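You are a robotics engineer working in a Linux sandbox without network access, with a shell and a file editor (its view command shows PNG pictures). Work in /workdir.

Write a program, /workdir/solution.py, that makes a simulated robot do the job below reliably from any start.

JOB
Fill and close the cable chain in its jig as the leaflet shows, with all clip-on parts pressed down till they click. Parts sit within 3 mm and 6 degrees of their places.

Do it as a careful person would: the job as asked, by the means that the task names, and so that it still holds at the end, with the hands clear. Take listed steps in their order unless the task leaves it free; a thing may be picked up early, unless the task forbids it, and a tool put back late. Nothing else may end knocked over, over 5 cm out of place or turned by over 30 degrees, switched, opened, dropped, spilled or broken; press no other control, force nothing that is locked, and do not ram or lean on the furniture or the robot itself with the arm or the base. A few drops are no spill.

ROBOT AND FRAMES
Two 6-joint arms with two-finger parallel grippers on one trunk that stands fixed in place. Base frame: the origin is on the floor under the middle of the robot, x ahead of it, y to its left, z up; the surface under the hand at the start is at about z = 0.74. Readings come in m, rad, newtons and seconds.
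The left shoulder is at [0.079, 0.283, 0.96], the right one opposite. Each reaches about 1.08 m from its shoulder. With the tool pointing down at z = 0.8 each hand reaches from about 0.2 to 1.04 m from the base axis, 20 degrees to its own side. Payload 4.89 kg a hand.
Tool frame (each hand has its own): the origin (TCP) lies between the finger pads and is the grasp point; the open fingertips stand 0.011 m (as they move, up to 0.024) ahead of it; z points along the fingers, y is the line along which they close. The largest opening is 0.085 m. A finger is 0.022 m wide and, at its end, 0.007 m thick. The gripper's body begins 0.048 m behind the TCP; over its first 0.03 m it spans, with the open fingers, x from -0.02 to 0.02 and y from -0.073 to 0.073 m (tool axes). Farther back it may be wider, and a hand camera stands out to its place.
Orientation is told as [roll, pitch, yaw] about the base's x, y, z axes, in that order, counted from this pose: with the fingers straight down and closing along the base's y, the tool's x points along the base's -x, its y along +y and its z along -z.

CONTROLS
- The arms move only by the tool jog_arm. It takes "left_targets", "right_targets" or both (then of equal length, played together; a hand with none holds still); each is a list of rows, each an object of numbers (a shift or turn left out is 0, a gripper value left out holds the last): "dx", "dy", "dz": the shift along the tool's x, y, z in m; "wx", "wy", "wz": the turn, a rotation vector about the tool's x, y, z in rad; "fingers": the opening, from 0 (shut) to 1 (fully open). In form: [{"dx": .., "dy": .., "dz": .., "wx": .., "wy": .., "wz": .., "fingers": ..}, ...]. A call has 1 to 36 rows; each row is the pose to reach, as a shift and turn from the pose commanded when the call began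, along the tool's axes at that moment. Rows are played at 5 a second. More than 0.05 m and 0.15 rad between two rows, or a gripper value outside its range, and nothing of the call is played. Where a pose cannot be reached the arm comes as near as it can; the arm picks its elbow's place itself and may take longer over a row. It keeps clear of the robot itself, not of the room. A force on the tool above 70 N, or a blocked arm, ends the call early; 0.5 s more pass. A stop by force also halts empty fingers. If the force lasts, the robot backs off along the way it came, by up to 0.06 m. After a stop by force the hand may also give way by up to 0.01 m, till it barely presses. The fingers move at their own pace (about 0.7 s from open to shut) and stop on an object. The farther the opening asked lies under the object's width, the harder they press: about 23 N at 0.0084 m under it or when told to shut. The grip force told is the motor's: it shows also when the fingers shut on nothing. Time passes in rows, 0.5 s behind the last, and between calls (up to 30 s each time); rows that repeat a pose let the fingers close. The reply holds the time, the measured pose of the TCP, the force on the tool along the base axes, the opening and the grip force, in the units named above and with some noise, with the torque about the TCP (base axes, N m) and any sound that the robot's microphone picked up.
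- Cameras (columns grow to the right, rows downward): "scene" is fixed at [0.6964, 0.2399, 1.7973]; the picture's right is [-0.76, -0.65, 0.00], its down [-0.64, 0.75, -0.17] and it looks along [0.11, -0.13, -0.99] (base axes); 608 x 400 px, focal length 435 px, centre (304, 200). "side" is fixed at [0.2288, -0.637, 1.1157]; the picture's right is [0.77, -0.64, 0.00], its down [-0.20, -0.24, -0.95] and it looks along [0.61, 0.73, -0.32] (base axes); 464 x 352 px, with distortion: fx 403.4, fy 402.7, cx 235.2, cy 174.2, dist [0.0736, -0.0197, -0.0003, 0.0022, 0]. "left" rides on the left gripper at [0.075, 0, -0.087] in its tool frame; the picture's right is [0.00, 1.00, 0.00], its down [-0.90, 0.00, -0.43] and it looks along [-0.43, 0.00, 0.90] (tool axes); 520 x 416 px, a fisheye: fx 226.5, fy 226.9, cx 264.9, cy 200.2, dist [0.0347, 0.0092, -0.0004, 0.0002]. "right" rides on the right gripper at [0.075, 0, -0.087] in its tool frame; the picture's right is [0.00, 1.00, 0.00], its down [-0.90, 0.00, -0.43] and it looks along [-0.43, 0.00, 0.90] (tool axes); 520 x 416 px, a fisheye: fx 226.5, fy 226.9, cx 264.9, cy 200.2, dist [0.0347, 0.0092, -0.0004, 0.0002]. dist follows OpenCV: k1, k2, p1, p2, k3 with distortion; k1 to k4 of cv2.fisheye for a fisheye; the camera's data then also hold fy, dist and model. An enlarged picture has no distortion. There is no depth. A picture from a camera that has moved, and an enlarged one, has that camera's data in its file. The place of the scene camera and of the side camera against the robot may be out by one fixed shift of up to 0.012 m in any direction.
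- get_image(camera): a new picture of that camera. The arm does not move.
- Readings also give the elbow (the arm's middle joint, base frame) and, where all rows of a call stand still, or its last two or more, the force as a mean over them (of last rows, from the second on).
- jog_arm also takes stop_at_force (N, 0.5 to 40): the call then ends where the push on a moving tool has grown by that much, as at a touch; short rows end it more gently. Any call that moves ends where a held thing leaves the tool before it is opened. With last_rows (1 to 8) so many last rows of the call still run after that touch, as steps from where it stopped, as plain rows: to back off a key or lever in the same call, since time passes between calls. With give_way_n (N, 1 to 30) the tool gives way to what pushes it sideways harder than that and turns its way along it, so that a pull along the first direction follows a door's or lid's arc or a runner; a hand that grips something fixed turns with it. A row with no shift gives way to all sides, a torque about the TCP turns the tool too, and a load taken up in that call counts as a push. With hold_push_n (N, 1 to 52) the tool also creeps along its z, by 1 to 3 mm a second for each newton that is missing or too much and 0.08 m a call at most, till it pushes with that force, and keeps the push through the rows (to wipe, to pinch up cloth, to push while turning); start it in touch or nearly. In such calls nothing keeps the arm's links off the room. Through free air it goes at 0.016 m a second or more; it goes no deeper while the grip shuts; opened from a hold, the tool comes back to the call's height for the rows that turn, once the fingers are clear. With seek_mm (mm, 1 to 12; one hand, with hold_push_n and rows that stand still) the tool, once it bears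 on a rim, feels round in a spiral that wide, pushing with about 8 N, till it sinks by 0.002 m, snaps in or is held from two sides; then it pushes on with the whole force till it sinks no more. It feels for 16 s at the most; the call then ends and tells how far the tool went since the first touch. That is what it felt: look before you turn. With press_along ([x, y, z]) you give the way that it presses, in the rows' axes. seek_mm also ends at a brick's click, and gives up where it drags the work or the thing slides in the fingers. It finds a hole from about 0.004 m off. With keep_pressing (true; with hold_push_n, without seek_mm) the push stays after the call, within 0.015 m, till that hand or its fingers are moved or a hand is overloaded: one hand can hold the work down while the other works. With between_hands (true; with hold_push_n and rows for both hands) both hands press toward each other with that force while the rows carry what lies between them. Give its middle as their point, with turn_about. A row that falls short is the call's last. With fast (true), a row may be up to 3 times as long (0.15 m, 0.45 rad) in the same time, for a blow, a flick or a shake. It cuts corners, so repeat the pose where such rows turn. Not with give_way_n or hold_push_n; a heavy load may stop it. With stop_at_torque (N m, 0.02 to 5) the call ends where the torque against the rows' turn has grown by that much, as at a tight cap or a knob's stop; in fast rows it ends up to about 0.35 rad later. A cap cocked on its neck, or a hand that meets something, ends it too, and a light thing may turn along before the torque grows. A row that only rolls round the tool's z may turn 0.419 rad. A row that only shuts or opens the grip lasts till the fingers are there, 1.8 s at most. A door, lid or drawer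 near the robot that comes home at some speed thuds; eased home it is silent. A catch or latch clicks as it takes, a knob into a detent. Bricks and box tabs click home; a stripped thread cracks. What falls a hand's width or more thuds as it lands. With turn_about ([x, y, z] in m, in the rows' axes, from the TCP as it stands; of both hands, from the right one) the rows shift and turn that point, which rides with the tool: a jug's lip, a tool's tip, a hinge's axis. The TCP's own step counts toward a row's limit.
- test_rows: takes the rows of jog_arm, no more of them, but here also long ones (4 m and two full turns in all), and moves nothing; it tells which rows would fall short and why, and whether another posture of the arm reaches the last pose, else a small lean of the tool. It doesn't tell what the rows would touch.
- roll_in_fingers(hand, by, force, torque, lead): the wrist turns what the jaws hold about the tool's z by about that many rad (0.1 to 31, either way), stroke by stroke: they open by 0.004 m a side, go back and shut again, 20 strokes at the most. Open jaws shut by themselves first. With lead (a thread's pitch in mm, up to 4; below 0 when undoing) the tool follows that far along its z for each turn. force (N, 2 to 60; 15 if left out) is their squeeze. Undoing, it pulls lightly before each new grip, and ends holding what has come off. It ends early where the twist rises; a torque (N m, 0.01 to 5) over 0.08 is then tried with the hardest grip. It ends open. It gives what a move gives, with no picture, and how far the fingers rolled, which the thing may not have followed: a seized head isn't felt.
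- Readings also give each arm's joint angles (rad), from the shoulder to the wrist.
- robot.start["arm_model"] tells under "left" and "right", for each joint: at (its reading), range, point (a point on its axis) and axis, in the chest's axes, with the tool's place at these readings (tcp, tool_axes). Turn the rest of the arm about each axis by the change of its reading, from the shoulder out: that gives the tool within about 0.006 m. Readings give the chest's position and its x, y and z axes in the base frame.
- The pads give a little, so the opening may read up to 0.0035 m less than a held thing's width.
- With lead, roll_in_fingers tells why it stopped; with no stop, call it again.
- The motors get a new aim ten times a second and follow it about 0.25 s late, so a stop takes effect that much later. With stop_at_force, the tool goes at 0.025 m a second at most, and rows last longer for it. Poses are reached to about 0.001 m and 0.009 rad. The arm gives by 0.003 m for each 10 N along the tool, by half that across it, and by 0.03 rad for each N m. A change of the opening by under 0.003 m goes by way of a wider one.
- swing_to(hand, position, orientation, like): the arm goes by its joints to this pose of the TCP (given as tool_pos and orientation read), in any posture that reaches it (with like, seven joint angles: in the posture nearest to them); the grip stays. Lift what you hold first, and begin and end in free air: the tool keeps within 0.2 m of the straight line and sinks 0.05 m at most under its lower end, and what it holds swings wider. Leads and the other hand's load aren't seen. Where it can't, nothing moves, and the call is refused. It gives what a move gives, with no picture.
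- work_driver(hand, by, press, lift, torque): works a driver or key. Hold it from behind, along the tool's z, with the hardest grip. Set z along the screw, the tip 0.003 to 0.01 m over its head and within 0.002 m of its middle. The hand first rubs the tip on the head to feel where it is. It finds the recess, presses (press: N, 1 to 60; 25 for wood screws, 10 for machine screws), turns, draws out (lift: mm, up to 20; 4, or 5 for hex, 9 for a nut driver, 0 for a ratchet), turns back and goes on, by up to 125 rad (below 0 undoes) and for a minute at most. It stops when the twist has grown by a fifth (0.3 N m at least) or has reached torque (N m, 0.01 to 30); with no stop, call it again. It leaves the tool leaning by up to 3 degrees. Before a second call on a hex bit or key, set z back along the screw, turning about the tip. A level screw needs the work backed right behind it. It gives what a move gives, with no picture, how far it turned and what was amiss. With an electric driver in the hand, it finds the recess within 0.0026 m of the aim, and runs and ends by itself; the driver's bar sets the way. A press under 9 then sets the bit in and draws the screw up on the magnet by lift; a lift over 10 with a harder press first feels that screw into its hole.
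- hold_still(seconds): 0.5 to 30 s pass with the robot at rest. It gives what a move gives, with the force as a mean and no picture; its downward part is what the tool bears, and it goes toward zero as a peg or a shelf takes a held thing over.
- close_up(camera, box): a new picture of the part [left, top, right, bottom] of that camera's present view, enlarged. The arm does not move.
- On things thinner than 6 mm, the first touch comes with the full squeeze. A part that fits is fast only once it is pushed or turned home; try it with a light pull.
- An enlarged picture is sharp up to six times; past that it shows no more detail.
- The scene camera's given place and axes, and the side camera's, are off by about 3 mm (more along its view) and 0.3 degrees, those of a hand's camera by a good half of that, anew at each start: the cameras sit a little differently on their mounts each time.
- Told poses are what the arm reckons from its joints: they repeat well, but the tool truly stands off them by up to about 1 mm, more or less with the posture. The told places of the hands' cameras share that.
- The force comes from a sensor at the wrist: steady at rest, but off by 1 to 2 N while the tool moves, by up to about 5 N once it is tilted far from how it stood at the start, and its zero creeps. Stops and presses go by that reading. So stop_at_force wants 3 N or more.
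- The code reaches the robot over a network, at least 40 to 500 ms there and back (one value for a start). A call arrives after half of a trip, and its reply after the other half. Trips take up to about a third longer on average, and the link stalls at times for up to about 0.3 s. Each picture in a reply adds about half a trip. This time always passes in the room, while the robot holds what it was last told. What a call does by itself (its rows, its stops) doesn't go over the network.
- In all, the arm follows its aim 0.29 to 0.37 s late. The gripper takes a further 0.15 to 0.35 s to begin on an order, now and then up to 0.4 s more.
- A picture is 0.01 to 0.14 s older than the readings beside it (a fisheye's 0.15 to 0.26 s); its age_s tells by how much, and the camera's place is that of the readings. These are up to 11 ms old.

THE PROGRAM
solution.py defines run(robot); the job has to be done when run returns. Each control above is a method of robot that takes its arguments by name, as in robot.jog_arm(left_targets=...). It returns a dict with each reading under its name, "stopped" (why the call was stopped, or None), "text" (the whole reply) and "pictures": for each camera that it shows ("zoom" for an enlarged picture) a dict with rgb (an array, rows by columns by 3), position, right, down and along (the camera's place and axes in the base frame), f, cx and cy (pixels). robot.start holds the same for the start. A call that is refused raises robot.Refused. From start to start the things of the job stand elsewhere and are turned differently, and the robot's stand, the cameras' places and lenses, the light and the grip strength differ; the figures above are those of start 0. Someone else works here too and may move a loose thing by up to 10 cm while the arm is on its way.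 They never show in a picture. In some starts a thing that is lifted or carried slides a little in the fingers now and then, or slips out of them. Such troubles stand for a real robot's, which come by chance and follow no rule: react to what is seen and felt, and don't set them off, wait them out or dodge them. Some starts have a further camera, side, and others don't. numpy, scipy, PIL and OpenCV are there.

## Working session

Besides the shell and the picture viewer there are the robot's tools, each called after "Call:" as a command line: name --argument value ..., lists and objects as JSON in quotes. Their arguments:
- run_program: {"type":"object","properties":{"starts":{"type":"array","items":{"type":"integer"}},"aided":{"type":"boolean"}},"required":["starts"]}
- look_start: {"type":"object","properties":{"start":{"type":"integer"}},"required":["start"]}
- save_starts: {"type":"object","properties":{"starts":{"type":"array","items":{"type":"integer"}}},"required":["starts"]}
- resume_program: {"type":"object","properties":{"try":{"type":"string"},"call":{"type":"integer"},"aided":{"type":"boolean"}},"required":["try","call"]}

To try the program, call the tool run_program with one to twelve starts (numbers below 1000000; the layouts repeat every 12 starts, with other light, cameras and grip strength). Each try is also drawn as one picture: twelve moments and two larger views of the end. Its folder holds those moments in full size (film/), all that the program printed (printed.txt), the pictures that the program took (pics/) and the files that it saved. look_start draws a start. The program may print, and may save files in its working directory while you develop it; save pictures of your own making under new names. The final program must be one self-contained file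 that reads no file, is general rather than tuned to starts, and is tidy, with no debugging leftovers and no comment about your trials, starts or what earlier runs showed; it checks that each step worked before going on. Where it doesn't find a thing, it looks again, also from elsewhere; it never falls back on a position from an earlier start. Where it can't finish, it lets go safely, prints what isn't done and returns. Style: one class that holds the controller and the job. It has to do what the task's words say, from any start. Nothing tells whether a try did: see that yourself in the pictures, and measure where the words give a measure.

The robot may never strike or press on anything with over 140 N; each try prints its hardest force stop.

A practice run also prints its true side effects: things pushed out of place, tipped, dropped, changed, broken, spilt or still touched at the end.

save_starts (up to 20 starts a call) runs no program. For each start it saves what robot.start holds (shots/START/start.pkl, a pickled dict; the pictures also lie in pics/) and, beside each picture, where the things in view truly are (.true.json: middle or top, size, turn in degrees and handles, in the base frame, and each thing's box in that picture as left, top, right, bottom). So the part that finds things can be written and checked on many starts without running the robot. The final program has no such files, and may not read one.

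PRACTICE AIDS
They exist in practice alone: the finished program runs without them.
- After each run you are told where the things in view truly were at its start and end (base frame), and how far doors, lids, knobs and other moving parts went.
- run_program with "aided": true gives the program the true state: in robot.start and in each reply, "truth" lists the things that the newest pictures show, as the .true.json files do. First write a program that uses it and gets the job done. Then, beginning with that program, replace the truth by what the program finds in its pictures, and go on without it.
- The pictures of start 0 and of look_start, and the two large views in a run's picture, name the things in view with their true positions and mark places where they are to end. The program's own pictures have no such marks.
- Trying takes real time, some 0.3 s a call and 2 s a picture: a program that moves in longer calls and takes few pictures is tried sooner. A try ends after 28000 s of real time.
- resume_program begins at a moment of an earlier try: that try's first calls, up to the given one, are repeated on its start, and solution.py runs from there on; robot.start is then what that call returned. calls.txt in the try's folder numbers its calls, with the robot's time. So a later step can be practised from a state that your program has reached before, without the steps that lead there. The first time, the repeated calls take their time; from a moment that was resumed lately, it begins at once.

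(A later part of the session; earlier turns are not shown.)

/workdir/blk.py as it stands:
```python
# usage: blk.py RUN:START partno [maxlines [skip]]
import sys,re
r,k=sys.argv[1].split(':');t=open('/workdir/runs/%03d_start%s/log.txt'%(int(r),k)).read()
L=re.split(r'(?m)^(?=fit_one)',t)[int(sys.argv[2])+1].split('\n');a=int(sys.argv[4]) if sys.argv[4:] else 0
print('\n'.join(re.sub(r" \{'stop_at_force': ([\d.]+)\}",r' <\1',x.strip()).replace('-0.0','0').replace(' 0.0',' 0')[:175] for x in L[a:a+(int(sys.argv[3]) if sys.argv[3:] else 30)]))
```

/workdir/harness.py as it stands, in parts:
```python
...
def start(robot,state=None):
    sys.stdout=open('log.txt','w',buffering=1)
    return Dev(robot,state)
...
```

```bash
cd /workdir && sed -n 371,710p src/f*.py; cat harness.py
```

```text
        seen = slid if slid.merit > unmoved.merit + 0.3 * part.shape.radius else unmoved
        if seen.merit > 0:
            part.pose, hold.quality = seen.pose, 0.6
            hold.grip = hold.planned = inv(seen.pose) @ tool

    def carry(self, hand, goal, in_doubt=False):
        """Bring the held part to the goal, or above it, and make sure how it lies in the fingers."""
        self.travel(hand, goal @ self.held[hand].grip)
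        view, quality = self.check_hold(hand)
        if in_doubt or quality < 0.55:
            with suppress(RuntimeError):
                self.review_hold(hand, view)
            if not np.isfinite(posture(self.shoulders[hand], goal @ self.held[hand].grip).strain):
                raise RuntimeError(f"the {self.held[hand].part.kind} has swung too far in the fingers")
            self.travel(hand, goal @ self.held[hand].grip)

    def hand_over(self, part, plan):
        giver, taker = plan.take.hand, plan.put.hand
        self.carry(giver, plan.meeting)
        self.set_fingers(taker, plan.put.width + 8)
        self.travel(taker, part.pose @ plan.put.grip @ pose(-90 * Z))
        self.creep(taker, 8, (part.pose @ plan.put.grip @ pose(-32 * Z), 5))
        views = [self.look(hand, middle(part), part.shape.radius + 20) for hand in HANDS]
        part.pose = refit(part, views, [], 4, FREE).pose
        self.held[giver].grip = inv(part.pose) @ self.tool(giver)
        tool = part.pose @ plan.put.grip
        try:
            if not self.creep(taker, 6, (tool @ pose(-28 * Z), 1.5), (tool, 3)):
                raise RuntimeError(f"the second hand did not get at the {part.kind}")
            self.close_on(part, plan.put)
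            self.release(giver, plan.take.width + 8)
        finally:
            for hand in (taker, giver):
                if not self.held[hand]:
                    self.follow(hand, line(self.tool(hand), self.tool(hand) @ pose(-90 * Z), 8))
        self.park(giver)

    def set_down(self, part, way):
        hand = way.hand
        self.carry(hand, way.pose)
        tool = way.pose @ self.held[hand].grip
        self.creep(hand, 3.5, (raised(tool, 40), 5), (raised(tool, 5), 5), (raised(tool, -3), 0.8))
        self.release(hand, self.opening(hand) + 10)
        self.withdraw(hand)

    def chain_below(self, part, view):
        """The chain's pose as a view past the held part shows it."""
        if part.kind == "chain":
            return self.chain.pose
        seen = refit(self.chain, [view], [part, *self.others(self.chain)], 3, LOCAL)
        if seen.quality < 0.3:
            raise RuntimeError("the chain is no longer where it was")
        return seen.pose

    def insert(self, part, way, seat):
        """Lower a held part into its seat and press it home; where it meets a rim, try a little aside."""
        hand, hold = way.hand, self.held[way.hand]
        goal = self.chain.pose @ seat
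        for attempt, aside in enumerate(SEEK):
            if not any(aside):
                self.carry(hand, goal, in_doubt=attempt > 0)
                bodies = [thing(part.shape, goal), thing(hand_shape(way.opening), goal @ hold.grip)]
                hover = clear_height(bodies, self.others(), 0.8) + 8
                self.creep(hand, 5, (raised(goal, hover + 12) @ hold.grip, 5), (raised(goal, hover + 2) @ hold.grip, 2))
            for _ in range(3):
                view, _ = self.check_hold(hand)
                goal = self.chain_below(part, view) @ pose((*aside, 0)) @ seat
                error = apply(goal, part.shape.corners) - apply(part.pose, part.shape.corners)
                if length(error[:, :2]).max() < 1.5:
                    break
                self.creep(hand, 5, (raised(goal, hover) @ hold.grip, 1.5))
            tool = goal @ hold.grip
            if part.kind in CABLE_RADIUS:
                free = clear_height([thing(hand_shape(way.opening), tool)], self.others(), 1.0)
                self.creep(hand, 4, (raised(tool, hover - 3), 1), (raised(tool, free), 2))
                if part.pose[2, 3] < goal[2, 3] + free + 3:
                    return
            else:
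                self.creep(hand, 5, (raised(tool, hover - 3), 1), (raised(tool, -8), 1.3))
                if not self.clicked and self.tool(hand)[2, 3] < tool[2, 3] + 3.5:
                    self.creep(hand, 12, (raised(self.tool(hand), -12), 1))
                if self.clicked or -5 < self.tool(hand)[2, 3] - tool[2, 3] < 2:
                    return
            self.creep(hand, 20, (raised(tool, hover + 2), 4))
        raise RuntimeError(f"the {part.kind} does not go into its seat")

    def poke(self, part, tools, direction, depth, force, drag=None):
        """With shut fingers in the easiest of those poses, push that deep in the direction, up to the force."""
        obstacles, best = self.obstacles(part), Record(cost=np.inf)
        for hand in HANDS:
            for tool, strain in zip(tools, posture(self.shoulders[hand], np.array(tools)).strain):
                strain += length(tool[:3, 3] - self.tool(hand)[:3, 3]) / 600
                if strain < best.cost:
                    room = min(gap(thing(hand_shape(0), pose(-5 * direction) @ tool), [part, *obstacles], 4),
                               gap(thing(hand_shape(0), tool), obstacles, 4))
                    if room > 1 and strain - 0.3 * room + 1.2 < best.cost:
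                        best = Record(cost=strain - 0.3 * room + 1.2, hand=hand, tool=tool)
        if best.cost == np.inf:
            raise RuntimeError(f"no fingertip gets at the {part.kind}")
        before = pose(-5 * direction) @ best.tool
        self.travel(best.hand, before)
        self.set_fingers(best.hand, 0)
        if self.creep(best.hand, 5, (before, 5)):
            self.creep(best.hand, force, (pose(depth * direction) @ best.tool, 1))
            if drag is not None:
                touch = self.tool(best.hand)
                self.follow(best.hand, [touch] * 6 + line(touch, pose(drag) @ touch, 1.5), hold_push_n=force)
            self.creep(best.hand, 25, (pose(-3 * direction) @ self.tool(best.hand), 2))
        self.withdraw(best.hand)

    def press_home(self, part):
        point, tip = apply(part.pose, PRESS_POINTS[part.kind]), tip_lead(0)
        tools = [pose(point) @ turned(turn_of(self.chain.pose)) @ turned(yaw * Z) @ FINGERS_DOWN @ turned(lean * Y)
                 @ pose((11 * np.sign(lean), 0, -tip)) for yaw in np.arange(12) * PI / 6 for lean in span(0.75, 0.15)]
        self.presses += 1
        self.poke(part, tools, -Z, 18, 8 * self.presses)

    def push_along(self, cable, seat):
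        """Push the end of a cable that sticks out till the cable lies evenly in the chain."""
        off = (inv(self.chain.pose) @ cable.pose)[:3, 3]
        way = np.sign(off[0])
        point = (way * (CABLE_HALF + 11) + off[0], off[1], seat[2, 3] - 2)
        tools = [self.chain.pose @ pose(point, lean * X) @ turned(yaw * Z) @ FINGERS_DOWN @ pose(-tip_lead(0) * Z)
                 for yaw in (0, PI) for lean in span(0.6, 0.1)]
        self.poke(cable, tools, -way * self.chain.pose[:3, 0], abs(off[0]), 6)

    def nudge(self, part):
        """Drag a part that no grip gets at with a fingertip, to where it has more room."""
        obstacles = self.obstacles(part)

        def room(move):
            low, high = (gap(thing(part.shape, pose(move + lift * Z) @ part.pose), obstacles, 30) for lift in (1, 15))
            return high + 10 * min(low, 0)

        moves = [apply(turned(yaw * Z), reach * X) for yaw in np.arange(24) * PI / 12 for reach in (8, 16)]
        tools = [pose(middle(part) + shift, yaw * Z) @ FINGERS_DOWN @ pose(-tip_lead(0) * Z)
                 for shift in grid(span(6, 6), span(6, 6), [0]) for yaw in np.arange(8) * PI / 4]
        tools = [raised(tool, clear_height([thing(hand_shape(0), tool)], [part], 0.01)) for tool in tools]
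        self.poke(part, tools, -Z, 5, 4, max(moves, key=room))

    def check_chain(self):
        """Put the chain back between the jig's stops if it has been pulled out."""
        stray, plate = Record(kind="chain", shape=self.chain.shape, pose=self.chain.pose), [self.plate]
        views = self.two_views(middle(stray), 190)
        home = refit(stray, views, self.others(self.chain), 3, LOCAL)
        if home.quality > 0.5:
            return
        rough = same_way(stray, match(stray, views, plate, middle(stray), 90, False).pose)
        found = best_of(refit(stray, views, plate, 6, FREE, frame=rough @ pose(lift * Z, lean * X))
                        for lift in (0, 4, 8) for lean in span(0.1, 0.1))
        if found.quality > home.quality + 0.2:
            hand, stray.pose = HANDS[int(middle(found)[1] < 0)], found.pose
            way = Record(hand=hand, pose=found.pose, grip=CHAIN_GRIP, tool=found.pose @ CHAIN_GRIP, width=8.5,
                         opening=20, depth=12, give=3)
            try:
                self.take(stray, way)
                self.insert(stray, way, pose())
            finally:
                self.creep(hand, 4, (self.chain.pose @ CHAIN_GRIP if self.held[hand] else self.tool(hand), 2))
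                self.release(hand, way.opening)
            self.withdraw(hand)
        elif home.quality < 0.3:
            raise RuntimeError("the chain has left its jig")

    def let_go(self):
        """Put whatever is still held on a free spot of the table."""
        for hand, hold in self.held.items():
            if hold and self.creep(hand, 15, (raised(self.tool(hand), 45), 5)):
                frames = self.on_free_spot(hold.part, [levelled(hold.part.kind, hold.part)], span(3, 0.3))
                strains = posture(self.shoulders[hand], np.array(frames) @ hold.grip).strain
                frame = frames[np.argmin(strains + abs(span(3, 0.3)))]
                self.set_down(hold.part, Record(hand=hand, pose=frame))
            elif hold:
                self.release(hand, self.opening(hand) + 4)

    # ---- planning

    def free_spot(self, part):
        """A clear place on the table in front of the jig, where both hands reach."""
        spots = apply(self.chain.pose, grid(span(400, 20), (-120, -140, -160, -180, -200), [-PLATE]))
        points = np.vstack([apply(item.pose, item.shape.points[::5]) for item in self.others(part)])
        reach = CABLE_HALF * (part.kind in CABLE_RADIUS)
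        room = np.array([length(np.maximum(abs(points - spot)[:, :2] - (0, reach), 0)).min() for spot in spots])
        return spots[np.argmax(np.minimum(room, part.shape.radius - reach + 30) - 0.06 * abs(spots[:, 1]))]

    def on_free_spot(self, part, frames, yaws):
        spot = self.free_spot(part)
        return [pose(spot, yaw * Z) @ resting(part.shape, frame) for frame in frames for yaw in yaws]

    def routes(self, part, seats):
        """Where a part may go next and how, each with its toll: to a seat, or to a spot from where that is easier."""
        spot, chain, cable = self.free_spot(part), self.chain.pose, part.kind in CABLE_RADIUS
        passing = partial(plan_handover, self.shoulders, spot, self.ceiling())
        seated = [chain @ seat for seat in seats]
        upright = self.on_free_spot(part, [chain @ SEAT_OF[part.kind]], [0] if cable else span(0.8, 0.4))
        if cable:  # the fingers fit only into the middle lane; the outer cables are let go just above theirs
            above = [raised(frame, lift) for frame in seated for lift in (39, 46)]
            return {"lay": (0, plan_carry, [chain @ seat for seat in seats if not seat[1, 3]]),
                    "seat": (3, plan_carry, above), "stand": (12, plan_carry, upright)}
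        lying = [chain @ turned(side) for side in sides(part.kind)[2:] if part.pose[2, 2] < -0.7]
        return {"seat": (0, plan_carry, seated), "pass to seat": (5, passing, seated),
                "stand": (5, plan_carry, upright), "pass": (7, passing, upright),
                "tip over": (9, plan_carry, self.on_free_spot(part, lying, np.arange(4) * PI / 2)),
                "fetch": (15, plan_carry, self.on_free_spot(part, [part.pose], span(1.2, 0.6)))}

    def choose(self, part, seats):
        """The cheapest next move for a part, or None. A route that it has gone before counts as dearer."""
        best, routes = Record(cost=np.inf), self.routes(part, seats)
        for name, (toll, planner, frames) in routes.items():
            toll += 2 * part.routes.count(name)
            if frames and toll < best.cost:
                place = partial(site, self.shoulders, part.kind, rough_grips(part) if name == "fetch" else grips(part.kind))
                to_seat = name in ("lay", "seat", "pass to seat")
                plan = planner(place([part.pose], self.obstacles(part), TAKE_PLAYS, part.misses),
                               place(frames, self.others(part), PUT_PLAYS if to_seat else TAKE_PLAYS))
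                if plan and plan.cost + toll < best.cost:
                    best = Record(**{**vars(plan), "cost": plan.cost + toll, "route": name, "to_seat": to_seat})
        return best if best.cost < np.inf else None

    def pick_up(self, part, plan):
        part.routes.append(plan.route)
        self.clicked, self.presses = False, 0
        part.misses.append(plan.take.tool)
        self.take(part, plan.take)
        part.misses.clear()
        if plan.meeting is not None:
            self.hand_over(part, plan)

    def clear_away(self, part):
        self.locate(part)
        plan = self.choose(part, [])
        if not plan:
            return self.nudge(part)
        self.pick_up(part, plan)
        self.set_down(part, plan.put)

    # ---- the job

    def misfit(self, part, seat):
        """How far a part lies off a seat: the shift of its middle along the chain's axes, and the angle."""
        frame = inv(self.chain.pose) @ part.pose
        angle = min(length(turn_of(inv(seat) @ variant)) for variant in variants(part.kind, frame))
        return apply(frame, part.shape.middle) - apply(seat, part.shape.middle), angle

    def measure(self, part, views):
        """Note where a part that is in the chain lies against it. Tells whether the views show both well."""
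        chain = refit(self.chain, views, self.others(self.chain), 3, LOCAL)
        seen = refit(part, views, self.others(part), 2.5, FREE if len(views) > 1 else SEATED)
        if min(chain.quality, seen.quality) < 0.45:
            return False
        part.pose = self.chain.pose @ inv(chain.pose) @ seen.pose
        return True

    def nearest_seat(self, part, seats):
        return int(np.argmin([length(self.misfit(part, seat)[0]) for seat in seats]))

    def is_home(self, part, seat):
        """Whether a part is in its seat and has clicked. A comb has no catch: it only has to be pressed down."""
        shift, angle = self.misfit(part, seat)
        return length(shift) < 2.2 and angle < 0.08 and (self.presses > 0 if part.kind == "comb" else self.clicked)

    def advance(self, part, seats):
        """Look at a part and do the next thing that it needs. Tells whether it is home."""
        self.locate(part)
        if min(length(self.misfit(part, seat)[0][1:]) for seat in seats) < 10:
            self.measure(part, self.views)
        seat = seats[self.nearest_seat(part, seats)]
        shift, angle = self.misfit(part, seat)
        if part.kind in CABLE_RADIUS:
            if length(shift[1:]) < (4 if seat[1, 3] else 2.6) and angle < 0.07:
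                return abs(shift[0]) < 1.3 or self.push_along(part, seat)
        elif (self.clicked and length(shift) < 10) or self.is_home(part, seat):
            return True
        elif length(shift[:2]) < 2.5 and shift[2] < 8 and angle < 0.2 and self.presses < 3:
            return self.press_home(part)
        plan = self.choose(part, seats)
        if not plan:
            return self.nudge(part)
        if plan.to_seat:
            seat = inv(self.chain.pose) @ plan.put.pose
            seat[2, 3] = seats[0][2, 3]
        for other in self.others(part):
            if other.loose and gap(other, [thing(part.shape, self.chain.pose @ seat)], 12) < (3 if plan.to_seat else 12):
                return self.clear_away(other)
        self.pick_up(part, plan)
        if not plan.to_seat:
            return self.set_down(part, plan.put)
        hand = plan.put.hand
        self.insert(part, plan.put, seat)
        self.release(hand, plan.put.opening)
        self.withdraw(hand)
        part.pose, self.presses = self.chain.pose @ seat, 1
        return (part.kind not in CABLE_RADIUS and self.measure(part, [self.look(hand, middle(part), 100)])
                and self.is_home(part, seat))

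    def fit_one(self, kind, seats):
        """Bring one part of that kind home, and return the number of the seat it took."""
        parts = [item for item in self.things if item.kind == kind and item.loose]
        part = max(parts, key=lambda item: (len(item.routes), -1 if item.pose is None else abs(middle(item)[1])))
        self.clicked, self.presses, troubled = False, 0, False
        for _ in range(14):
            try:
                self.let_go()
                if troubled:
                    troubled = self.check_chain()
                if self.advance(part, seats):
                    number, part.loose = self.nearest_seat(part, seats), False
                    part.pose = part.pose if kind in CABLE_RADIUS else self.chain.pose @ seats[number]
                    return number
            except Exception as trouble:
                print(f"Trying again: {trouble}.")
                troubled = True
        raise RuntimeError(f"the {kind} could not be fitted")

    def run(self):
        steps = [list(step) for step in STEPS]
        try:
            self.find_chain()
            self.survey([item for item in self.things if item.pose is None])
            for step in steps:
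                while step:
                    kind = step[0][0]
                    del step[self.fit_one(kind, [seat for other, seat in step if other == kind])]
            print("The chain is filled and closed.")
        except Exception as trouble:
            print(f"Stopped: {trouble}. Not fitted: {', '.join(kind for step in steps for kind, _ in step)}.")
        for finish in (self.let_go, *(partial(self.park, hand) for hand in HANDS)):
            with suppress(Exception):
                finish()


def run(robot):
    ChainFitter(robot).run()
import os; os.environ['OMP_NUM_THREADS']='1'
import sys; sys.path.insert(0,'/workdir')
from dbg import *
import core, traceback, resource, warnings; warnings.filterwarnings('ignore','Gimbal')
cv2.setNumThreads(1)
NAMES={'strain relief comb':'comb','orange cable length':'orange cable','green cable length':'green cable','grey cable length':'grey cable','black end bracket':'black bracket','blue end bracket':'blue bracket'}
def f1(a):return '['+' '.join(f'{x:.1f}' for x in a)+']'
def sh(T):return f1(T[:3,3])+f1(Rotation.from_matrix(T[:3,:3]).as_euler('xyz',degrees=True))
LIMIT=[6];DROP={}
class Abort(BaseException):pass
class Skip(BaseException):pass
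def _print(*a):
    print(*a);e=sys.exc_info()[1]
    if e and not isinstance(e,RuntimeError):print('Traceback',traceback.format_exc(limit=-2))
core.print=_print
class Counter:
    def __init__(s,r):s.r=r;s.n=0;s.start=r.start;s.Refused=r.Refused
    def __getattr__(s,k):
        def f(**kw):
            s.n+=1;return getattr(s.r,k)(**kw)
        return f
class Dev(ChainFitter):
    def __init__(s,robot,state=None):
        robot=Counter(robot);now=robot.start
        if state:
            st=pickle.load(open(state,'rb'));robot.start=pickle.load(open(os.path.dirname(state)+'/start.pkl','rb'));robot.n=st['n']
        super().__init__(robot);s.readings=now;s.nv=0;s.t0=time.time();s.depth=0;s.phase=''
        os.makedirs('v',exist_ok=True);os.makedirs('s',exist_ok=True);pickle.dump(dict(robot.start),open('s/start.pkl','wb'))
        if state:
            s.mounts=st['mounts'];s.readings=st['readings']
            for t,d in zip(s.things,[x for x in st['things'] if x['kind']!='leaflet']):vars(t).update(d)
        m0,r0=core.match,core.refit
        def match(item,views,known,centre,reach,tumbled,*a,**k):
            s.depth+=1;t=time.process_time();r=m0(item,views,known,centre,reach,tumbled,*a,**k);s.depth-=1
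            s.note('match',item,views,known,r,dict(centre=centre,reach=reach,tumbled=tumbled,frame=item.pose,over=a and a[0] and (a[0].id,item.outset[0].id,[x.pose for x in item.outset[1]])),f'{time.process_time()-t:.0f}s'+(f' P{core.promise(r,a[0],known):.2f}' if a and a[0] else ''));return r
        def refit(item,views,known,reach,slack,axes=np.eye(3),frame=None):
            r=r0(item,views,known,reach,slack,axes,frame)
            if not s.depth:
                p=item.pose if frame is None else frame
                s.note('refit',item,views,known,r,dict(reach=reach,slack=slack,axes=axes,frame=p),'moved '+f1((middle(r)-apply(p,r.shape.middle))@axes)+f1(np.degrees(turn_of(r.pose@inv(p)))@axes))
            return r
        c0=core.match_cable
        def match_cable(item,views,known):
            s.depth+=1;t=time.process_time();r=c0(item,views,known);s.depth-=1
            s.note('match',item,views,known,r,dict(frame=item.pose),f'{time.process_time()-t:.0f}s');return r
        l0=core.likely_poses
        def likely_poses(item,view,known,spots,tumbled):
            R=l0(item,view,known,spots,tumbled)
            if view.promise.min()<1:
                s.note('likely',item,[view],known,Record(shape=item.shape,pose=R[0],quality=0,merit=0),dict(over=(view.id,item.outset[0].id,[x.pose for x in item.outset[1]])),' '.join(f1(apply(r,item.shape.middle)[:2]) for r in R))
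            return R
        core.likely_poses=likely_poses
        core.match,core.refit,core.match_cable=match,refit,match_cable
    def truth(s,kind,c):
        T=[t for t in s.readings.get('truth') or [] if NAMES.get(t['name'],t['name'])==kind]
        if not T:return ''
        t=min(T,key=lambda t:length(1000*np.array(t['centre'])-c));e=c-1000*np.array(t['centre'])
        return f"ERR {f1(e)} yaw {t['yaw']} tilt {t['tilt']}" if length(e)<40 else 'ERR?'
    def note(s,what,item,views,known,r,args,extra):
        s.nn=getattr(s,'nn',0)+1
        pickle.dump(dict(what=what,kind=item.kind,views=[v.id for v in views],known=[(k.kind,k.pose) for k in known],pose=r.pose,args=args,quality=r.quality,truth=[t for t in s.readings.get("truth") or [] if NAMES.get(t["name"],t["name"])==item.kind]),open(f'v/f{s.nn}.pkl','wb'))
        print(f"      {what}#{s.nn} {item.kind} q{r.quality:.2f} m{r.merit:.0f} {sh(r.pose)} {extra}",s.truth(item.kind,middle(r)))
    def view_of(s,camera,picture):
        v=super().view_of(camera,picture);v.id=s.robot.n
        pickle.dump(dict(jpg=cv2.imencode('.jpg',picture['rgb'],[1,95,cv2.IMWRITE_JPEG_SAMPLING_FACTOR,cv2.IMWRITE_JPEG_SAMPLING_FACTOR_444])[1],camera=camera,f=picture['f'],cx=picture['cx'],cy=picture['cy'],pose=v.pose,hands=[(s.opening(h),s.tool(h)) for h in HANDS]),open(f'v/{v.id}.pkl','wb'))
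        return v
    def jog(s,hand,rows,**o):
        hold=s.held[hand]
        if DROP and hold and s.phase=='insert' and len(rows)>4 and not hasattr(hold.part,'dropped'):
            rng=np.random.default_rng(s.robot.n+int(s.tool(hand)[0,3]*100));hold.part.dropped=True
            if rng.uniform()<DROP.get(hold.part.kind.split()[-1],0):
                k=int(rng.integers(1 if rng.uniform()<.35 else max(1,len(rows)-7),len(rows)));rows=[dict(x) for x in (rows+rows[-1:]*9)[:min(36,k+9)]];k=min(k,26)
                rows[k]['fingers']=min(1,(s.opening(hand)+14)/85);rows[k+3]['fingers']=0;print('   DROPPED at row',k)
        try:return super().jog(hand,rows,**o)
        finally:
            r=s.readings;ex=[x for x in r['text'].split('\n') if not x.startswith(('left_','right_','chest','t:')) and 'joints allow' not in x]
            ex=[('FORCE' if 'changed by as much' in x else x[:150]) for x in ex]
            if rows[0].get('fingers')==0 and len(rows[0])==1:print(f"      shut w{s.opening(hand):.1f} F{f1(r[hand+'_ft_force'])}")
            if ex:print(f"      c{s.robot.n} {hand} {sh(s.tool(hand)@FINGERS_DOWN)} F{f1(r[hand+'_ft_force'])} w{s.opening(hand):.1f}",o or '',*ex)
    def run(s):
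        if s.chain.pose is None:return super().run()
        s.find_chain=lambda:None;sv=s.survey
        def once(*a):s.survey=sv
        s.survey=once
        for st in STEPS:st[:]=[(k,T) for k,T in st if not any(t.kind==k and not t.loose and length(s.misfit(t,T)[0])<9 for t in s.things)]
        return super().run()
    def save(s):
        pickle.dump(dict(n=s.robot.n,mounts=s.mounts,readings={k:v for k,v in s.readings.items() if k!='pictures'},things=[{k:v for k,v in vars(t).items() if k not in('shape','outset')} for t in s.things]),open(f's/{s.robot.n}.pkl','wb'))
    def misfit(s,part,seat):
        r=super().misfit(part,seat)
        if length(r[0])<15 and getattr(s,'lm',None)!=f1(r[0]):s.lm=f1(r[0]);print('    MISFIT',part.kind,f1(r[0]),f'{np.degrees(r[1]):.1f}')
        return r
def wrap(name,ind):
    def f(s,*a,**k):
        def d(x):
            if hasattr(x,'kind'):return x.kind
            if hasattr(x,'route'):return f'{x.route} {x.cost:.1f}'
            if hasattr(x,'hold'):return f"{x.hand} cost {x.cost:.1f}+{x.hold:.1f} w{x.width}/{x.opening} tilt {np.degrees(np.arccos(min(1,-x.tool[2,2]))):.0f} tip{f1(apply(x.grip,tip_lead(x.width)*Z))}"
            return x if isinstance(x,(str,int)) else ''
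        if name in('fit_one','advance'):s.save()
        if name=='fit_one':s.tries=0
        s.phase=name
        if name=='advance':
            s.tries=getattr(s,'tries',0)+1
            if os.path.exists('/workdir/STOP') or os.path.exists('STOP'):raise Abort()
            if s.tries>LIMIT[0]:
                print('SKIP',a[0].kind);s.skips=getattr(s,'skips',0)+1;a[0].loose=False
                if s.skips>2 or a[0].kind.endswith('bracket'):raise Abort()
                raise Skip()
        print(' '*ind+name,*map(d,a),f"c{s.robot.n} t{s.readings['t']:.0f} real{time.time()-s.t0:.0f} cpu{time.process_time():.0f} MB{resource.getrusage(0).ru_maxrss>>10}" if ind<=1 else f'c{s.robot.n}')
        try:r=getattr(ChainFitter,name)(s,*a,**k)
        except Skip:
            if name!='fit_one':raise
            return 0
        if name=='find_chain':print('  chain',sh(s.chain.pose),*[sh(inv(CAMERA)@s.mounts[h]) for h in HANDS])
        if name=='insert':print('      ended at',sh(inv(a[2])@inv(s.chain.pose)@a[0].pose),'clicked',s.clicked)
        return r
    if hasattr(ChainFitter,name):setattr(Dev,name,f)
for n,i in dict(fit_one=0,find_chain=0,survey=1,advance=2,pick_up=3,take=3,insert=3,set_down=3,hand_over=3,nudge=3,check_chain=4,review_hold=3,press_home=3,push_along=3,clear_away=3).items():wrap(n,i)
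def start(robot,state=None):
    sys.stdout=open('log.txt','w',buffering=1)
    return Dev(robot,state)
def run(robot,state=None):
    try:start(robot,state).run()
    except Abort:print('ABORT')
    except Exception:print('Traceback',traceback.format_exc(limit=-2))
def resume(robot,*states,parts=1):
    P=['/workdir/runs/%03d_start%s/s/%s.pkl'%(int(a.split(':')[0]),*a.split(':')[1:]) for a in states]
    st=min(P,key=lambda p:abs(pickle.load(open(p,'rb'))['readings']['t']-robot.start['t']))
    f0=Dev.fit_one
    def fit_one(s,*a):
        s.np=getattr(s,'np',0)+1
        if s.np>parts:raise Abort()
        return f0(s,*a)
    Dev.fit_one=fit_one
    run(robot,st)
```

```bash
cd /workdir && cat ed.py t_over.py t_cen.py b2.sh look.py; ls runs | tail -20
```

```text
def sub(f,a,b,n=1):
    f='/workdir/'+({'a':'src/a_geometry.py','b':'src/b_models.py','c':'src/c_vision.py','d':'src/d_arm.py','f':'src/f_job.py'}.get(f,f));s=open(f).read()
    assert s.count(a)==n,(f,s.count(a),a[:80]);open(f,'w').write(s.replace(a,b))
def cut(f,a,z,b):
    """replace from the start of a up to (not including) z"""
    f='/workdir/'+({'a':'src/a_geometry.py','b':'src/b_models.py','c':'src/c_vision.py','d':'src/d_arm.py','f':'src/f_job.py'}.get(f,f));s=open(f).read()
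    assert s.count(a)==1,(f,s.count(a),a);i=s.index(a);j=s.index(z,i+1) if z else len(s);open(f,'w').write(s[:i]+b+s[j:])
from t_match import *
def over(d,f):
    a,b,P=f.args['over'];return narrow_down(lv(d,a),lv(d,b),[thing(SHAPES[f.kind],p) for p in P]),lv(d,b)
if __name__=='__main__':
  ims=[]
  for n in sys.argv[1:]:
    if ':' in n:d=rd(n);continue
    f=load(d,n);v,b=over(d,f);c=1000*np.array(min(f.truth,key=lambda t:length(1000*np.array(t['centre'])-middle(f.item)))['centre']) if f.truth else middle(f.item)
    c=tuple(map(float,project(v,(c+middle(f.item))/2)))
    cr=lambda im,s:cv2.resize(cv2.getRectSubPix(im,(100*s,100*s),(c[0]*s,c[1]*s)),(300,300),interpolation=cv2.INTER_CUBIC)
    ims+=[cr(overlay(b,[],[],1),1),cr(overlay(v,[],[],1),1),cr(overlay(v,[f.item],[],3),3),cr(np.dstack([(v.promise*255).astype(np.uint8)]*3),1)]
  mont(ims,'pics/a.png',4,1)
from t_over import *
import re
def centred(item, view,a):
    ch=narrow_down(view,a,[]).promise
    points, centre = on_level(view, np.argwhere(ch > 0.5)[:, ::-1], TABLE + 22), middle(item)
    for _ in range(4):
        centre = np.vstack([centre, points[length(points - centre) < 1.3 * item.shape.radius]]).mean(0)
    return centre
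for d in sorted(glob.glob('runs/022_*'))[int(sys.argv[1])::2]:
    t=open(d+'/log.txt').read();o=[]
    for m in re.finditer(r'likely#(\d+)',t):
        f=load(d,m[1])
        if 'cable' in f.kind:continue
        nxt=[x for x in re.finditer(r'match#(\d+) '+f.kind+r' q(\S+) .* P',t[m.end():m.end()+30000]) if float(x[2])>.58][0]
        c=middle(load(d,nxt[1]).item)
        v,b=over(d,f);R=likely_poses(f.item,v,f.known,TABLE_SPOTS+14*Z,True)
        e=[length((apply(r,f.item.shape.middle)-c)[:2]) for r in R]
        o.append(f"{f.kind[:4]} {length((middle(f.item)-c)[:2]):.0f}>{e[0]:.0f},{e[1]:.0f},{e[2]:.0f} c{length((centred(thing(f.item.shape,R[0]),v,b)-c)[:2]):.0f}")
    print(*o,sep=' | ')
#!/bin/bash
python blk.py $1 $2 1000 | cut -c1-${4:-150} | awk '/refit/{n++; if(n>'${5:-3}')next} !/refit/{n=0} {print}' | sed -n "$3p"
# usage: look.py rundir fitnumbers...  (prefix v for a plain view)
from harness import *
import glob
def lv(d,i):
    p=pickle.load(open(f'{d}/v/{i}.pkl','rb'));p['rgb']=cv2.imdecode(p['jpg'],1)
    return make_view(p.get("camera"),p,p['pose'],[thing(hand_shape(round(o),False),T) for o,T in p['hands']])
def lf(d,n):
    f=Record(**pickle.load(open(f'{d}/v/f{n}.pkl','rb')))
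    f.views=[lv(d,i) for i in f.views];f.known=[Record(kind=k,shape=SHAPES[k],pose=p) for k,p in f.known if k!='leaflet'];f.item=Record(kind=f.kind,shape=SHAPES[f.kind],pose=f.pose);return f
def rd(a):return a if '/' in a else 'runs/%03d_start%s'%(int(a.split(':')[0]),a.split(':')[1])
if __name__=='__main__':
    ims=[]
    for n in sys.argv[1:]:
        if ':' in n or '/' in n:d=rd(n)
        elif n[0]=='v':ims.append(overlay(lv(d,n[1:]),[],[],1))
        else:
            f=lf(d,n.strip('ka'))
            for v in f.views:
                im=overlay(v,[f.item]+(f.known if 'k' in n else []),f.known,2,crop=None if n[-1] in 'ka' else 400)
                im=cv2.resize(im,(400,400*im.shape[0]//im.shape[1]),interpolation=cv2.INTER_AREA);cv2.putText(im,d.split('start')[-1]+' #'+n,(3,14),0,.5,(0,0,255),1);ims.append(im)
    mont(ims,'pics/a.png',4,1)
def ls(a,n):
    d=rd(a);st=pickle.load(open(f'{d}/s/{n}.pkl','rb'));c=ChainFitter(Record(start=pickle.load(open(d+'/s/start.pkl','rb'))))
    c.mounts=st['mounts'];c.readings=st['readings']
    for t,x in zip(c.things,[x for x in st['things'] if x['kind']!='leaflet']):vars(t).update(x)
    return c
def near(c,kind,p):return min([t for t in c.things if t.kind==kind and t.pose is not None],key=lambda t:length(middle(t)[:2]-p))
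def dw(x):return f"{x.hand[0]} c{x.cost:.1f}+{x.hold:.1f} w{x.width:.0f} t{np.degrees(np.arccos(min(1,-x.tool[2,2]))):.0f} tip{f1(apply(x.grip,tip_lead(x.width)*Z))}"
def dp(p):return 'NONE' if not p else f"{'HO' if p.meeting is not None else '->'} {p.cost:.1f} {dw(p.take)} | {dw(p.put)}"
019_start17
019_start20
019_start21
020_start27
021_start28
021_start30
021_start31
021_start34
021_start38
021_start41
022_start42
022_start43
022_start44
022_start45
023_start46
023_start47
023_start48
023_start49
023_start50
023_start51
```

```bash
cd /workdir && ./b2.sh 23:47 3 '1,70' 170 3
```

```text
fit_one separator  c143 t293 real355 cpu68 MB245
advance separator  c143
refit#212 tray q0.54 m1637 [809.4 238.0 740.0][0.0 0 -2.3] moved [-0.2 -1.1 0][0 0 -0.2]
match#213 separator q0.85 m83 [700.0 210.9 750.3][0.0 0 87.5] 2s P1.00 ERR [0.0 -0.1 -0.2] yaw -92.0 tilt 0
pick_up separator seat 0.3 c152
take separator right cost 0.2+0.0 w3.2/15.2 tilt 0 tip[-0.5 0 24.0] c152
refit#214 separator q0.91 m62 [700.5 211.2 750.4][0 0 87.6] moved [0.4 0.3 0][0.0 0 0.1] ERR [0.5 0.2 -0.1] yaw -92.0 tilt 0
shut w3.2 F[0.2 -0.1 0.3]
insert separator right cost 0.1+0.0 w3.2/8.2 tilt 0 tip[-0.5 0 24.0]  c162
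DROPPED at row 12
Trying again: the separator slipped out of the fingers.
check_chain c163
refit#215 chain q0.88 m3504 [870.3 -50.6 749.0][0.3 0.1 -90.2] moved [0.1 -0.3 0.5][0.1 -0.3 -0.2]
advance separator  c169
likely#216 separator q0.00 m0 [637.5 110.0 789.0][180.0 0 122.5] [637.5 110.0] [687.5 120.0] [702.5 142.5] [635.0 130.0] ERR?
match#217 black bracket q0.07 m-775 [714.6 62.3 747.1][-8.0 -4.4 31.1] 2s ERR?
match#218 separator q0.45 m31 [662.9 114.4 744.6][90.2 -2.7 31.7] 17s P0.98 ERR?
refit#219 tray q0.54 m453 [810.3 236.2 740.0][0.0 0 -3.6] moved [0.7 -2.9 0][0.0 0 -1.5]
match#220 black bracket q0.05 m-834 [695.3 72.0 744.3][5.3 -0.8 26.1] 2s ERR?
match#221 separator q0.44 m9 [641.2 114.2 741.9][6.0 7.3 -58.4] 17s P1.00 ERR?
refit#222 tray q0.52 m822 [809.5 238.4 740.0][0.0 0 -2.1] moved [-0.1 -0.7 0][0 0 -0.1]
match#223 black bracket q0.11 m-667 [708.1 82.9 741.0][-0.8 -3.6 28.7] 2s ERR?
match#224 separator q0.41 m3 [667.2 113.2 750.9][-10.2 90.0 16.7] 18s P1.00 ERR?
refit#225 tray q0.55 m744 [809.4 239.5 740.0][0.0 0 -1.7] moved [-0.2 0.4 0][0.0 0 0.4]
match#226 black bracket q0.12 m-684 [708.2 77.4 740.9][-0.2 1.7 -146.6] 2s ERR?
match#227 separator q0.37 m20 [713.4 153.5 743.2][2.5 2.9 122.0] 23s P1.00 ERR?
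refit#228 tray q0.57 m1732 [809.4 239.6 740.0][0.0 0 -1.9] moved [0.1 0.1 0][0.0 0 -0.1]
match#229 separator q0.37 m21 [712.9 131.7 744.5][94.5 0 -151.4] 19s P1.00 ERR?
refit#230 tray q0.45 m1208 [809.4 238.0 740.0][0.0 0 -2.1] moved [-0.1 -1.6 0][0 0 -0.2]
match#231 separator q0.31 m11 [715.6 124.8 744.9][94.9 -2.3 -60.7] 24s P1.00 ERR?
refit#232 tray q0.69 m1092 [809.9 240.0 740.0][0.0 0 -2.2] moved [0.4 0.4 0][0 0 -0.4]
match#233 separator q0.42 m15 [732.9 138.9 744.1][11.9 16.7 -59.8] 20s P1.00 ERR?
refit#234 tray q0.65 m1586 [809.5 238.5 740.0][0.0 0 -2.3] moved [-0.4 -1.5 0][0 0 0]
match#235 separator q0.48 m28 [713.1 154.7 741.4][1.9 7.0 121.7] 22s P1.00 ERR?
refit#236 tray q0.69 m1339 [809.7 239.6 740.0][0.0 0 -2.3] moved [0.3 1.1 0][0.0 0 -0.1]
match#237 separator q0.48 m25 [729.3 144.7 745.6][13.3 25.9 -54.4] 20s P1.00 ERR?
survey  True  c227 t608 real903 cpu265 MB275
match#238 separator q0.47 m19 [656.8 98.9 744.4][94.5 0 -146.0] 0s ERR?
match#239 separator q0.50 m24 [688.1 102.3 744.4][94.5 0 -57.0] 0s ERR?
match#240 separator q0.42 m-2 [677.4 -200.2 751.0][-45.0 90.0 0] 0s ERR?
match#241 separator q0.58 m15 [697.2 132.2 751.0][-91.9 90.0 124.5] 0s ERR?
refit#242 tray q0.48 m960 [809.2 238.5 740.0][0.0 0 -2.1] moved [-0.6 -1.1 0][0.0 0 0.3]
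match#243 black bracket q0.02 m-872 [704.5 57.3 748.2][-1.0 10.0 30.9] 3s ERR?
match#244 separator q0.50 m35 [657.7 107.5 751.3][-59.7 83.7 -32.6] 11s ERR?
refit#245 tray q0.43 m498 [809.6 239.6 740.0][0.0 0 -1.9] moved [-0.1 0 0][0.0 0 0.4]
match#246 black bracket q0.07 m-649 [702.8 79.4 743.1][-3.7 0.6 31.0] 2s ERR?
match#247 separator q0.33 m20 [655.0 93.6 752.3][98.1 25.2 117.1] 12s ERR?
refit#248 tray q0.65 m822 [808.5 237.8 740.0][0.0 0 -2.3] moved [-1.3 -1.8 0][0 0 0]
match#249 black bracket q0.11 m-797 [710.8 60.8 740.1][0.0 0 31.0] 2s ERR?
match#250 separator q0.55 m43 [657.1 81.6 740.6][-0.6 -2.3 121.0] 11s ERR?
pick_up separator seat 2.2 c252
take separator right cost 0.1+0.0 w3.2/15.2 tilt 2 tip[-0.5 0 24.0] c252
refit#251 separator q0.39 m-13 [657.4 81.7 740.6][-0.6 -2.3 121.0] moved [0.3 0.1 0][0.0 0 0] ERR?
shut w8.5 F[0.9 0 0.8]
Trying again: the fingers did not close on the separator as they should.
check_chain c262
refit#252 chain q0.88 m3023 [870.7 -51.0 748.3][0.5 0 -90.2] moved [0.4 -0.6 -0.2][0 -0.5 -0.1]
advance separator  c268
match#253 black bracket q0.16 m-698 [704.7 60.1 740.7][0.8 -1.0 31.2] 2s ERR?
match#254 separator q0.46 m28 [655.7 81.0 740.0][0.0 0 122.1] 19s P1.00 ERR?
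likely#255 separator q0.00 m0 [637.5 107.5 789.0][180.0 0 122.5] [637.5 107.5] [682.5 120.0] [702.5 142.5] [630.0 130.0] ERR?
match#256 black bracket q0.06 m-459 [719.5 93.3 779.4][-173.9 4.5 -139.4] 2s ERR?
match#257 separator q0.51 m2 [637.7 113.4 740.9][-3.9 -2.7 120.8] 21s P1.00 ERR?
refit#258 tray q0.57 m874 [809.2 238.0 740.0][0.0 0 -2.2] moved [0.7 0.3 0][0 0 0.1]
match#259 black bracket q-0.30 m-633 [714.3 88.3 793.9][-176.4 -5.6 -149.1] 2s ERR?
match#260 separator q0.39 m-7 [693.9 129.5 751.2][69.9 85.3 -74.5] 19s P1.00 ERR?
refit#261 tray q0.48 m606 [810.0 236.8 740.0][0.0 0 -3.1] moved [0.8 -1.2 0][0.0 0 -1.0]
match#262 black bracket q0.08 m-744 [707.0 78.2 742.3][-2.7 -1.6 27.5] 2s ERR?
match#263 separator q0.36 m0 [714.4 151.5 775.3][-179.6 1.9 113.6] 16s P1.00 ERR?
refit#264 tray q0.65 m999 [809.0 239.4 740.0][0.0 0 -1.5] moved [-0.1 1.4 0][0.0 0 0.7]
```

```bash
cd /workdir && python t_over.py 23:47 216 && cp pics/a.png pics/b.png && python look.py 23:47 218a 221a
```

```text
(no output)
```

View /workdir/pics/b.png

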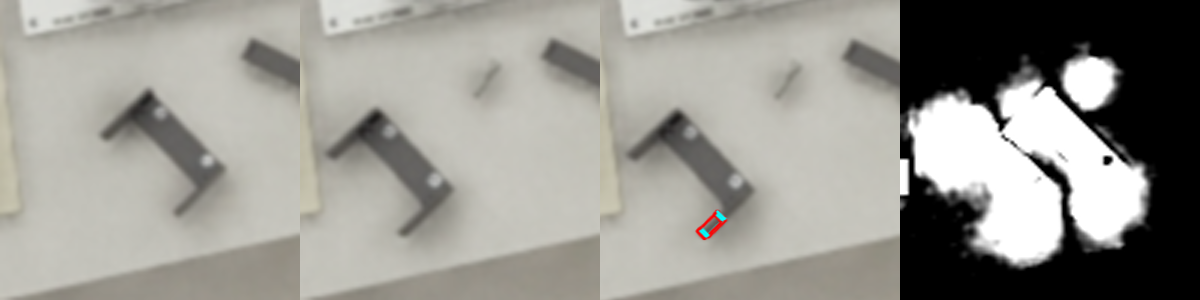

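View /workdir/pics/a.png

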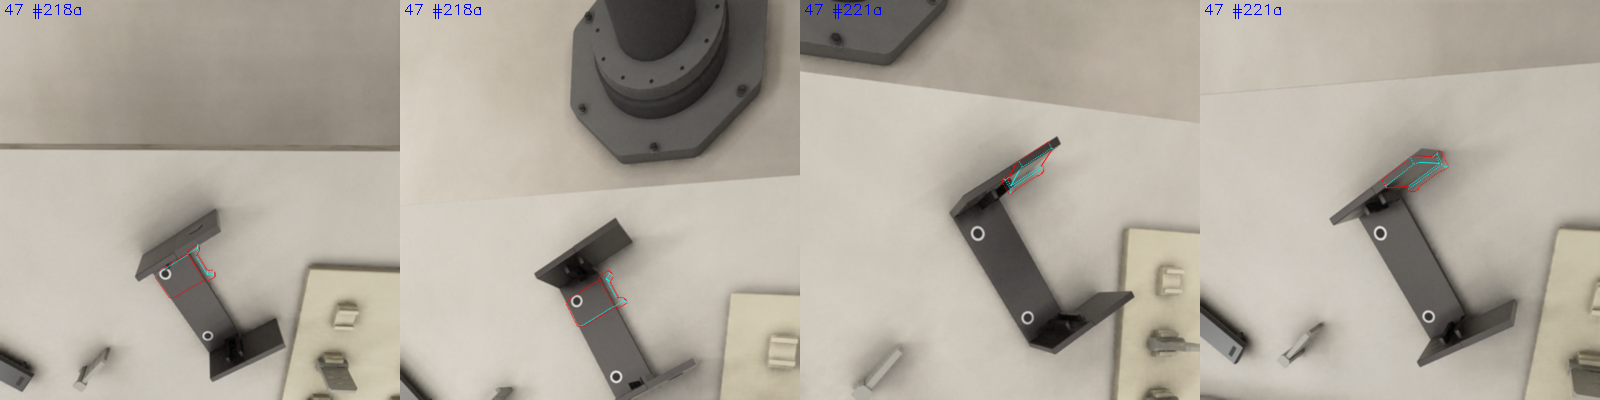

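```bash
cd /workdir && ./b2.sh 23:47 15 '1,75' 190 1
```

```text
fit_one crossbar  c1113 t3171 real3744 cpu1125 MB504
advance crossbar  c1113
refit#469 bar rack q0.74 m969 [799.5 -350.5 740.0][0.0 0 179.9] moved [-0.9 0.1 0][0.0 0 0]
match#470 crossbar q0.84 m437 [689.7 -368.6 751.9][0 0 142.3] 1s P1.00 ERR [-0.3 -0.6 0] yaw -38.0 tilt 0
pick_up crossbar seat 2.4 c1122
take crossbar right cost 0.4+0.6 w19.8/31.8 tilt 0 tip[0.0 -24.0 5.1] c1122
refit#471 crossbar q0.93 m179 [689.6 -369.0 752.0][0.0 0 -37.6] moved [-0.1 -0.4 0.1][0.0 0 0.1] ERR [-0.4 -1.0 0] yaw -38.0 tilt 0
shut w20.0 F[0.4 -0.8 0.3]
insert crossbar right cost 0.9+0.6 w19.8/24.8 tilt 0 tip[0.0 -24.0 5.1]  c1130
DROPPED at row 19
Trying again: the crossbar slipped out of the fingers.
check_chain c1131
refit#472 chain q0.83 m1047 [869.5 -51.0 748.9][0.1 0 -89.7] moved [-0.6 -0.6 0.4][0 -0.1 0.4]
advance crossbar  c1137
likely#473 crossbar q0.00 m0 [790.0 -105.0 754.0][0.0 0 0] [790.0 -105.0] [792.5 -135.0] [805.0 -105.0] [660.0 -352.5] ERR [-5.0 0 14.1] yaw -175.0 tilt 180
match#474 crossbar q0.78 m407 [732.1 -61.1 740.0][0 0 141.2] 1s ERR [0.1 -0.1 0.1] yaw 141.0 tilt 0
match#475 crossbar q0.79 m383 [794.7 -105.5 752.2][-180.0 0 4.9] 17s P1.00 ERR [-0.3 -0.5 0.1] yaw -175.0 tilt 180
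pick_up crossbar fetch 19.4 c1147
take crossbar left cost 0.5+3.9 w37.0/49.0 tilt 0 tip[-8.7 -36.7 11.0] c1147
refit#476 crossbar q0.82 m90 [794.3 -105.1 752.1][180.0 0 4.8] moved [-0.5 0.4 -0.1][0 0 -0.1] ERR [-0.7 -0.1 0] yaw -175.0 tilt 180
shut w0.0 F[-9.0 0.8 5.2]
Trying again: the fingers did not close on the crossbar as they should.
check_chain c1157
refit#477 chain q0.78 m796 [870.2 -50.5 748.0][0.4 0 -89.7] moved [-0.1 -0.1 -0.5][0 -0.3 0.3]
advance crossbar  c1163
match#478 crossbar q0.58 m295 [799.9 -120.0 752.1][178.9 -6.2 0] 14s P0.87 ERR [0.6 -0.2 0.1] yaw 180.0 tilt 180
likely#479 crossbar q0.00 m0 [795.0 -120.0 754.0][0.0 0 0] [795.0 -120.0] [795.0 -135.0] [805.0 -117.5] [660.0 -352.5] ERR [-5.0 0 14.1] yaw 180.0 tilt 180
match#480 crossbar q0.64 m287 [800.4 -120.9 752.3][180.0 0 179.9] 15s P0.88 ERR [0.4 -0.9 0.2] yaw 180.0 tilt 180
match#481 crossbar q0.62 m258 [800.1 -120.4 752.2][-180.0 0 179.8] 15s P0.89 ERR [0.1 -0.4 0.1] yaw 180.0 tilt 180
match#482 crossbar q0.64 m278 [800.3 -120.5 752.2][180.0 0 179.8] 15s P0.88 ERR [0.3 -0.5 0.2] yaw 180.0 tilt 180
nudge crossbar c1193
shut w0.0 F[-0.3 -0.6 -0.1]
c1198 right [794.2 -114.7 768.7][0.1 -0.1 0.2] F[0.1 -0.8 1.5] w0.0 <4 FORCE
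advance crossbar  c1201
match#483 crossbar q0.72 m294 [800.6 -120.5 752.1][-180.0 0 179.9] 15s P0.86
nudge crossbar c1210
shut w0.0 F[0.7 -0.1 0.1]
c1215 right [794.3 -115.0 768.9][-0.1 -0.1 0.3] F[1.3 -0.3 1.3] w0.0 <4 FORCE
advance crossbar  c1218
match#484 crossbar q0.70 m313 [799.0 -120.4 752.3][-180.0 0 179.8] 15s P0.95
nudge crossbar c1227
shut w0.0 F[0.5 -0.3 0.1]
c1232 right [793.0 -114.4 769.1][0.1 0.1 0] F[0.4 -0.5 1.4] w0.0 <4 FORCE
advance crossbar  c1235
match#485 crossbar q0.76 m345 [799.3 -120.4 752.2][180.0 0 -0.2] 2s P0.94 ERR [0.3 -0.4 0.1] yaw 180.0 tilt 180
nudge crossbar c1244
shut w0.0 F[0.7 -0.1 0.5]
c1249 right [793.0 -114.9 768.8][0.3 -0.3 0] F[0.1 -0.7 1.1] w0.0 <4 FORCE
advance crossbar  c1252
match#486 crossbar q0.73 m334 [799.0 -120.5 752.3][180.0 0 -0.2] 16s P0.95
nudge crossbar c1261
shut w0.0 F[0.8 -1.0 0]
c1266 right [793.3 -114.6 769.1][0.2 0.1 -0.2] F[0.7 -0.4 1.5] w0.0 <4 FORCE
advance crossbar  c1269
match#487 crossbar q0.80 m347 [800.6 -120.6 753.5][179.6 8.7 -0.2] 15s P0.93
nudge crossbar c1278
shut w0.0 F[0.8 -0.2 0.1]
SKIP crossbar
```

```bash
cd /workdir && python look.py 23:47 475a 485a
```

```text
(no output)
```

View /workdir/pics/a.png

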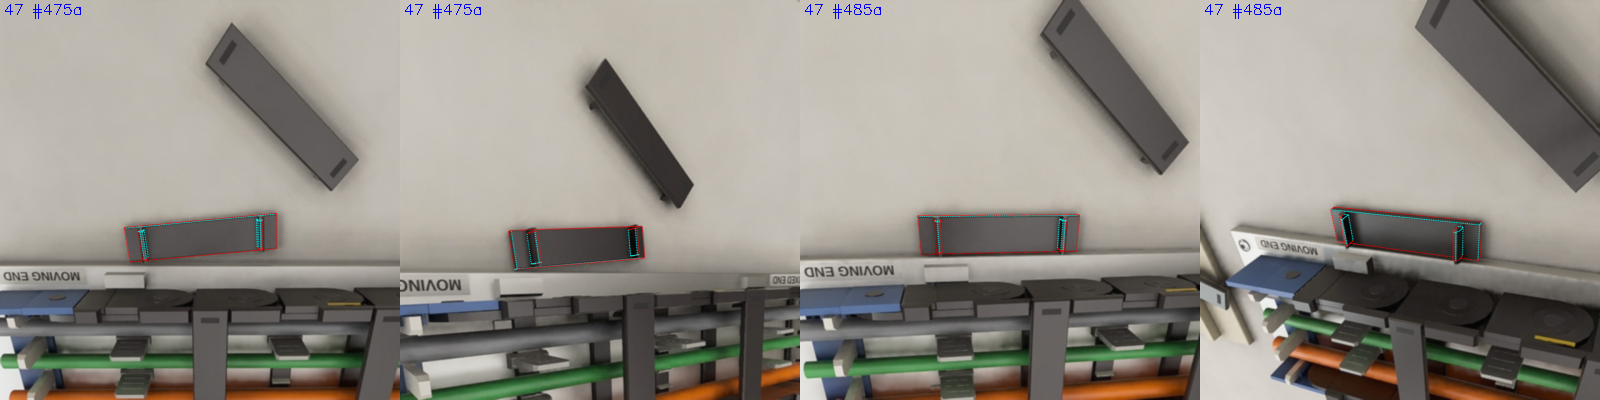

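```bash
cd /workdir && python - <<'E'
import glob,re
for d in sorted(glob.glob('runs/0*')):
    try:t=open(d+'/log.txt').read()
    except: continue
    o=[]
    for m in re.finditer(r'nudge (\w+(?: bracket| cable)?) c',t):
        k=m[1];pat=r'match#\d+ '+k+r' q(\S+) m\S+ \[(\S+) (\S+) (\S+)\]'
        a=[x for x in re.finditer(pat,t[:m.start()])][-1:];b=[x for x in re.finditer(pat,t[m.end():])][:1]
        nf='no fingertip' in t[m.end():m.end()+120]
        if a and b:o.append(f"{k[:4]}{'!' if nf else ''} z{float(a[0][4]):.0f} d{float(b[0][2])-float(a[0][2]):.0f},{float(b[0][3])-float(a[0][3]):.0f}")
    if o:print(d[5:],*o,sep=' | ')
E
```

```text
016_start21 | sepa z753 d8,3 | sepa z753 d6,0 | sepa z753 d0,0 | sepa z753 d0,-0 | sepa z754 d-7,0 | sepa z753 d-12,302
019_start17 | cros z751 d0,0 | cros z756 d-70,76 | cros! z750 d0,-2
019_start20 | cros! z762 d4,16 | cros! z762 d0,0 | cros! z761 d1,-0 | cros! z762 d-1,0 | cros! z761 d-0,0 | cros! z762 d-106,-72 | cros! z748 d0,0 | cros! z748 d-0,0 | cros! z749 d0,-0 | cros! z748 d-0,0 | cros! z748 d0,-0 | cros! z748 d0,-0 | mark! z746 d-1,0
021_start30 | cros z797 d-151,195
023_start47 | cros z752 d0,0 | cros z752 d-2,0 | cros z752 d0,0 | cros z752 d-0,-0 | cros z752 d2,-0 | cros z754 d50,-203
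023_start51 | mark z770 d-1,2 | mark z767 d3,6 | mark z765 d0,-1 | mark z784 d3,-3 | mark z759 d-1,-5
```

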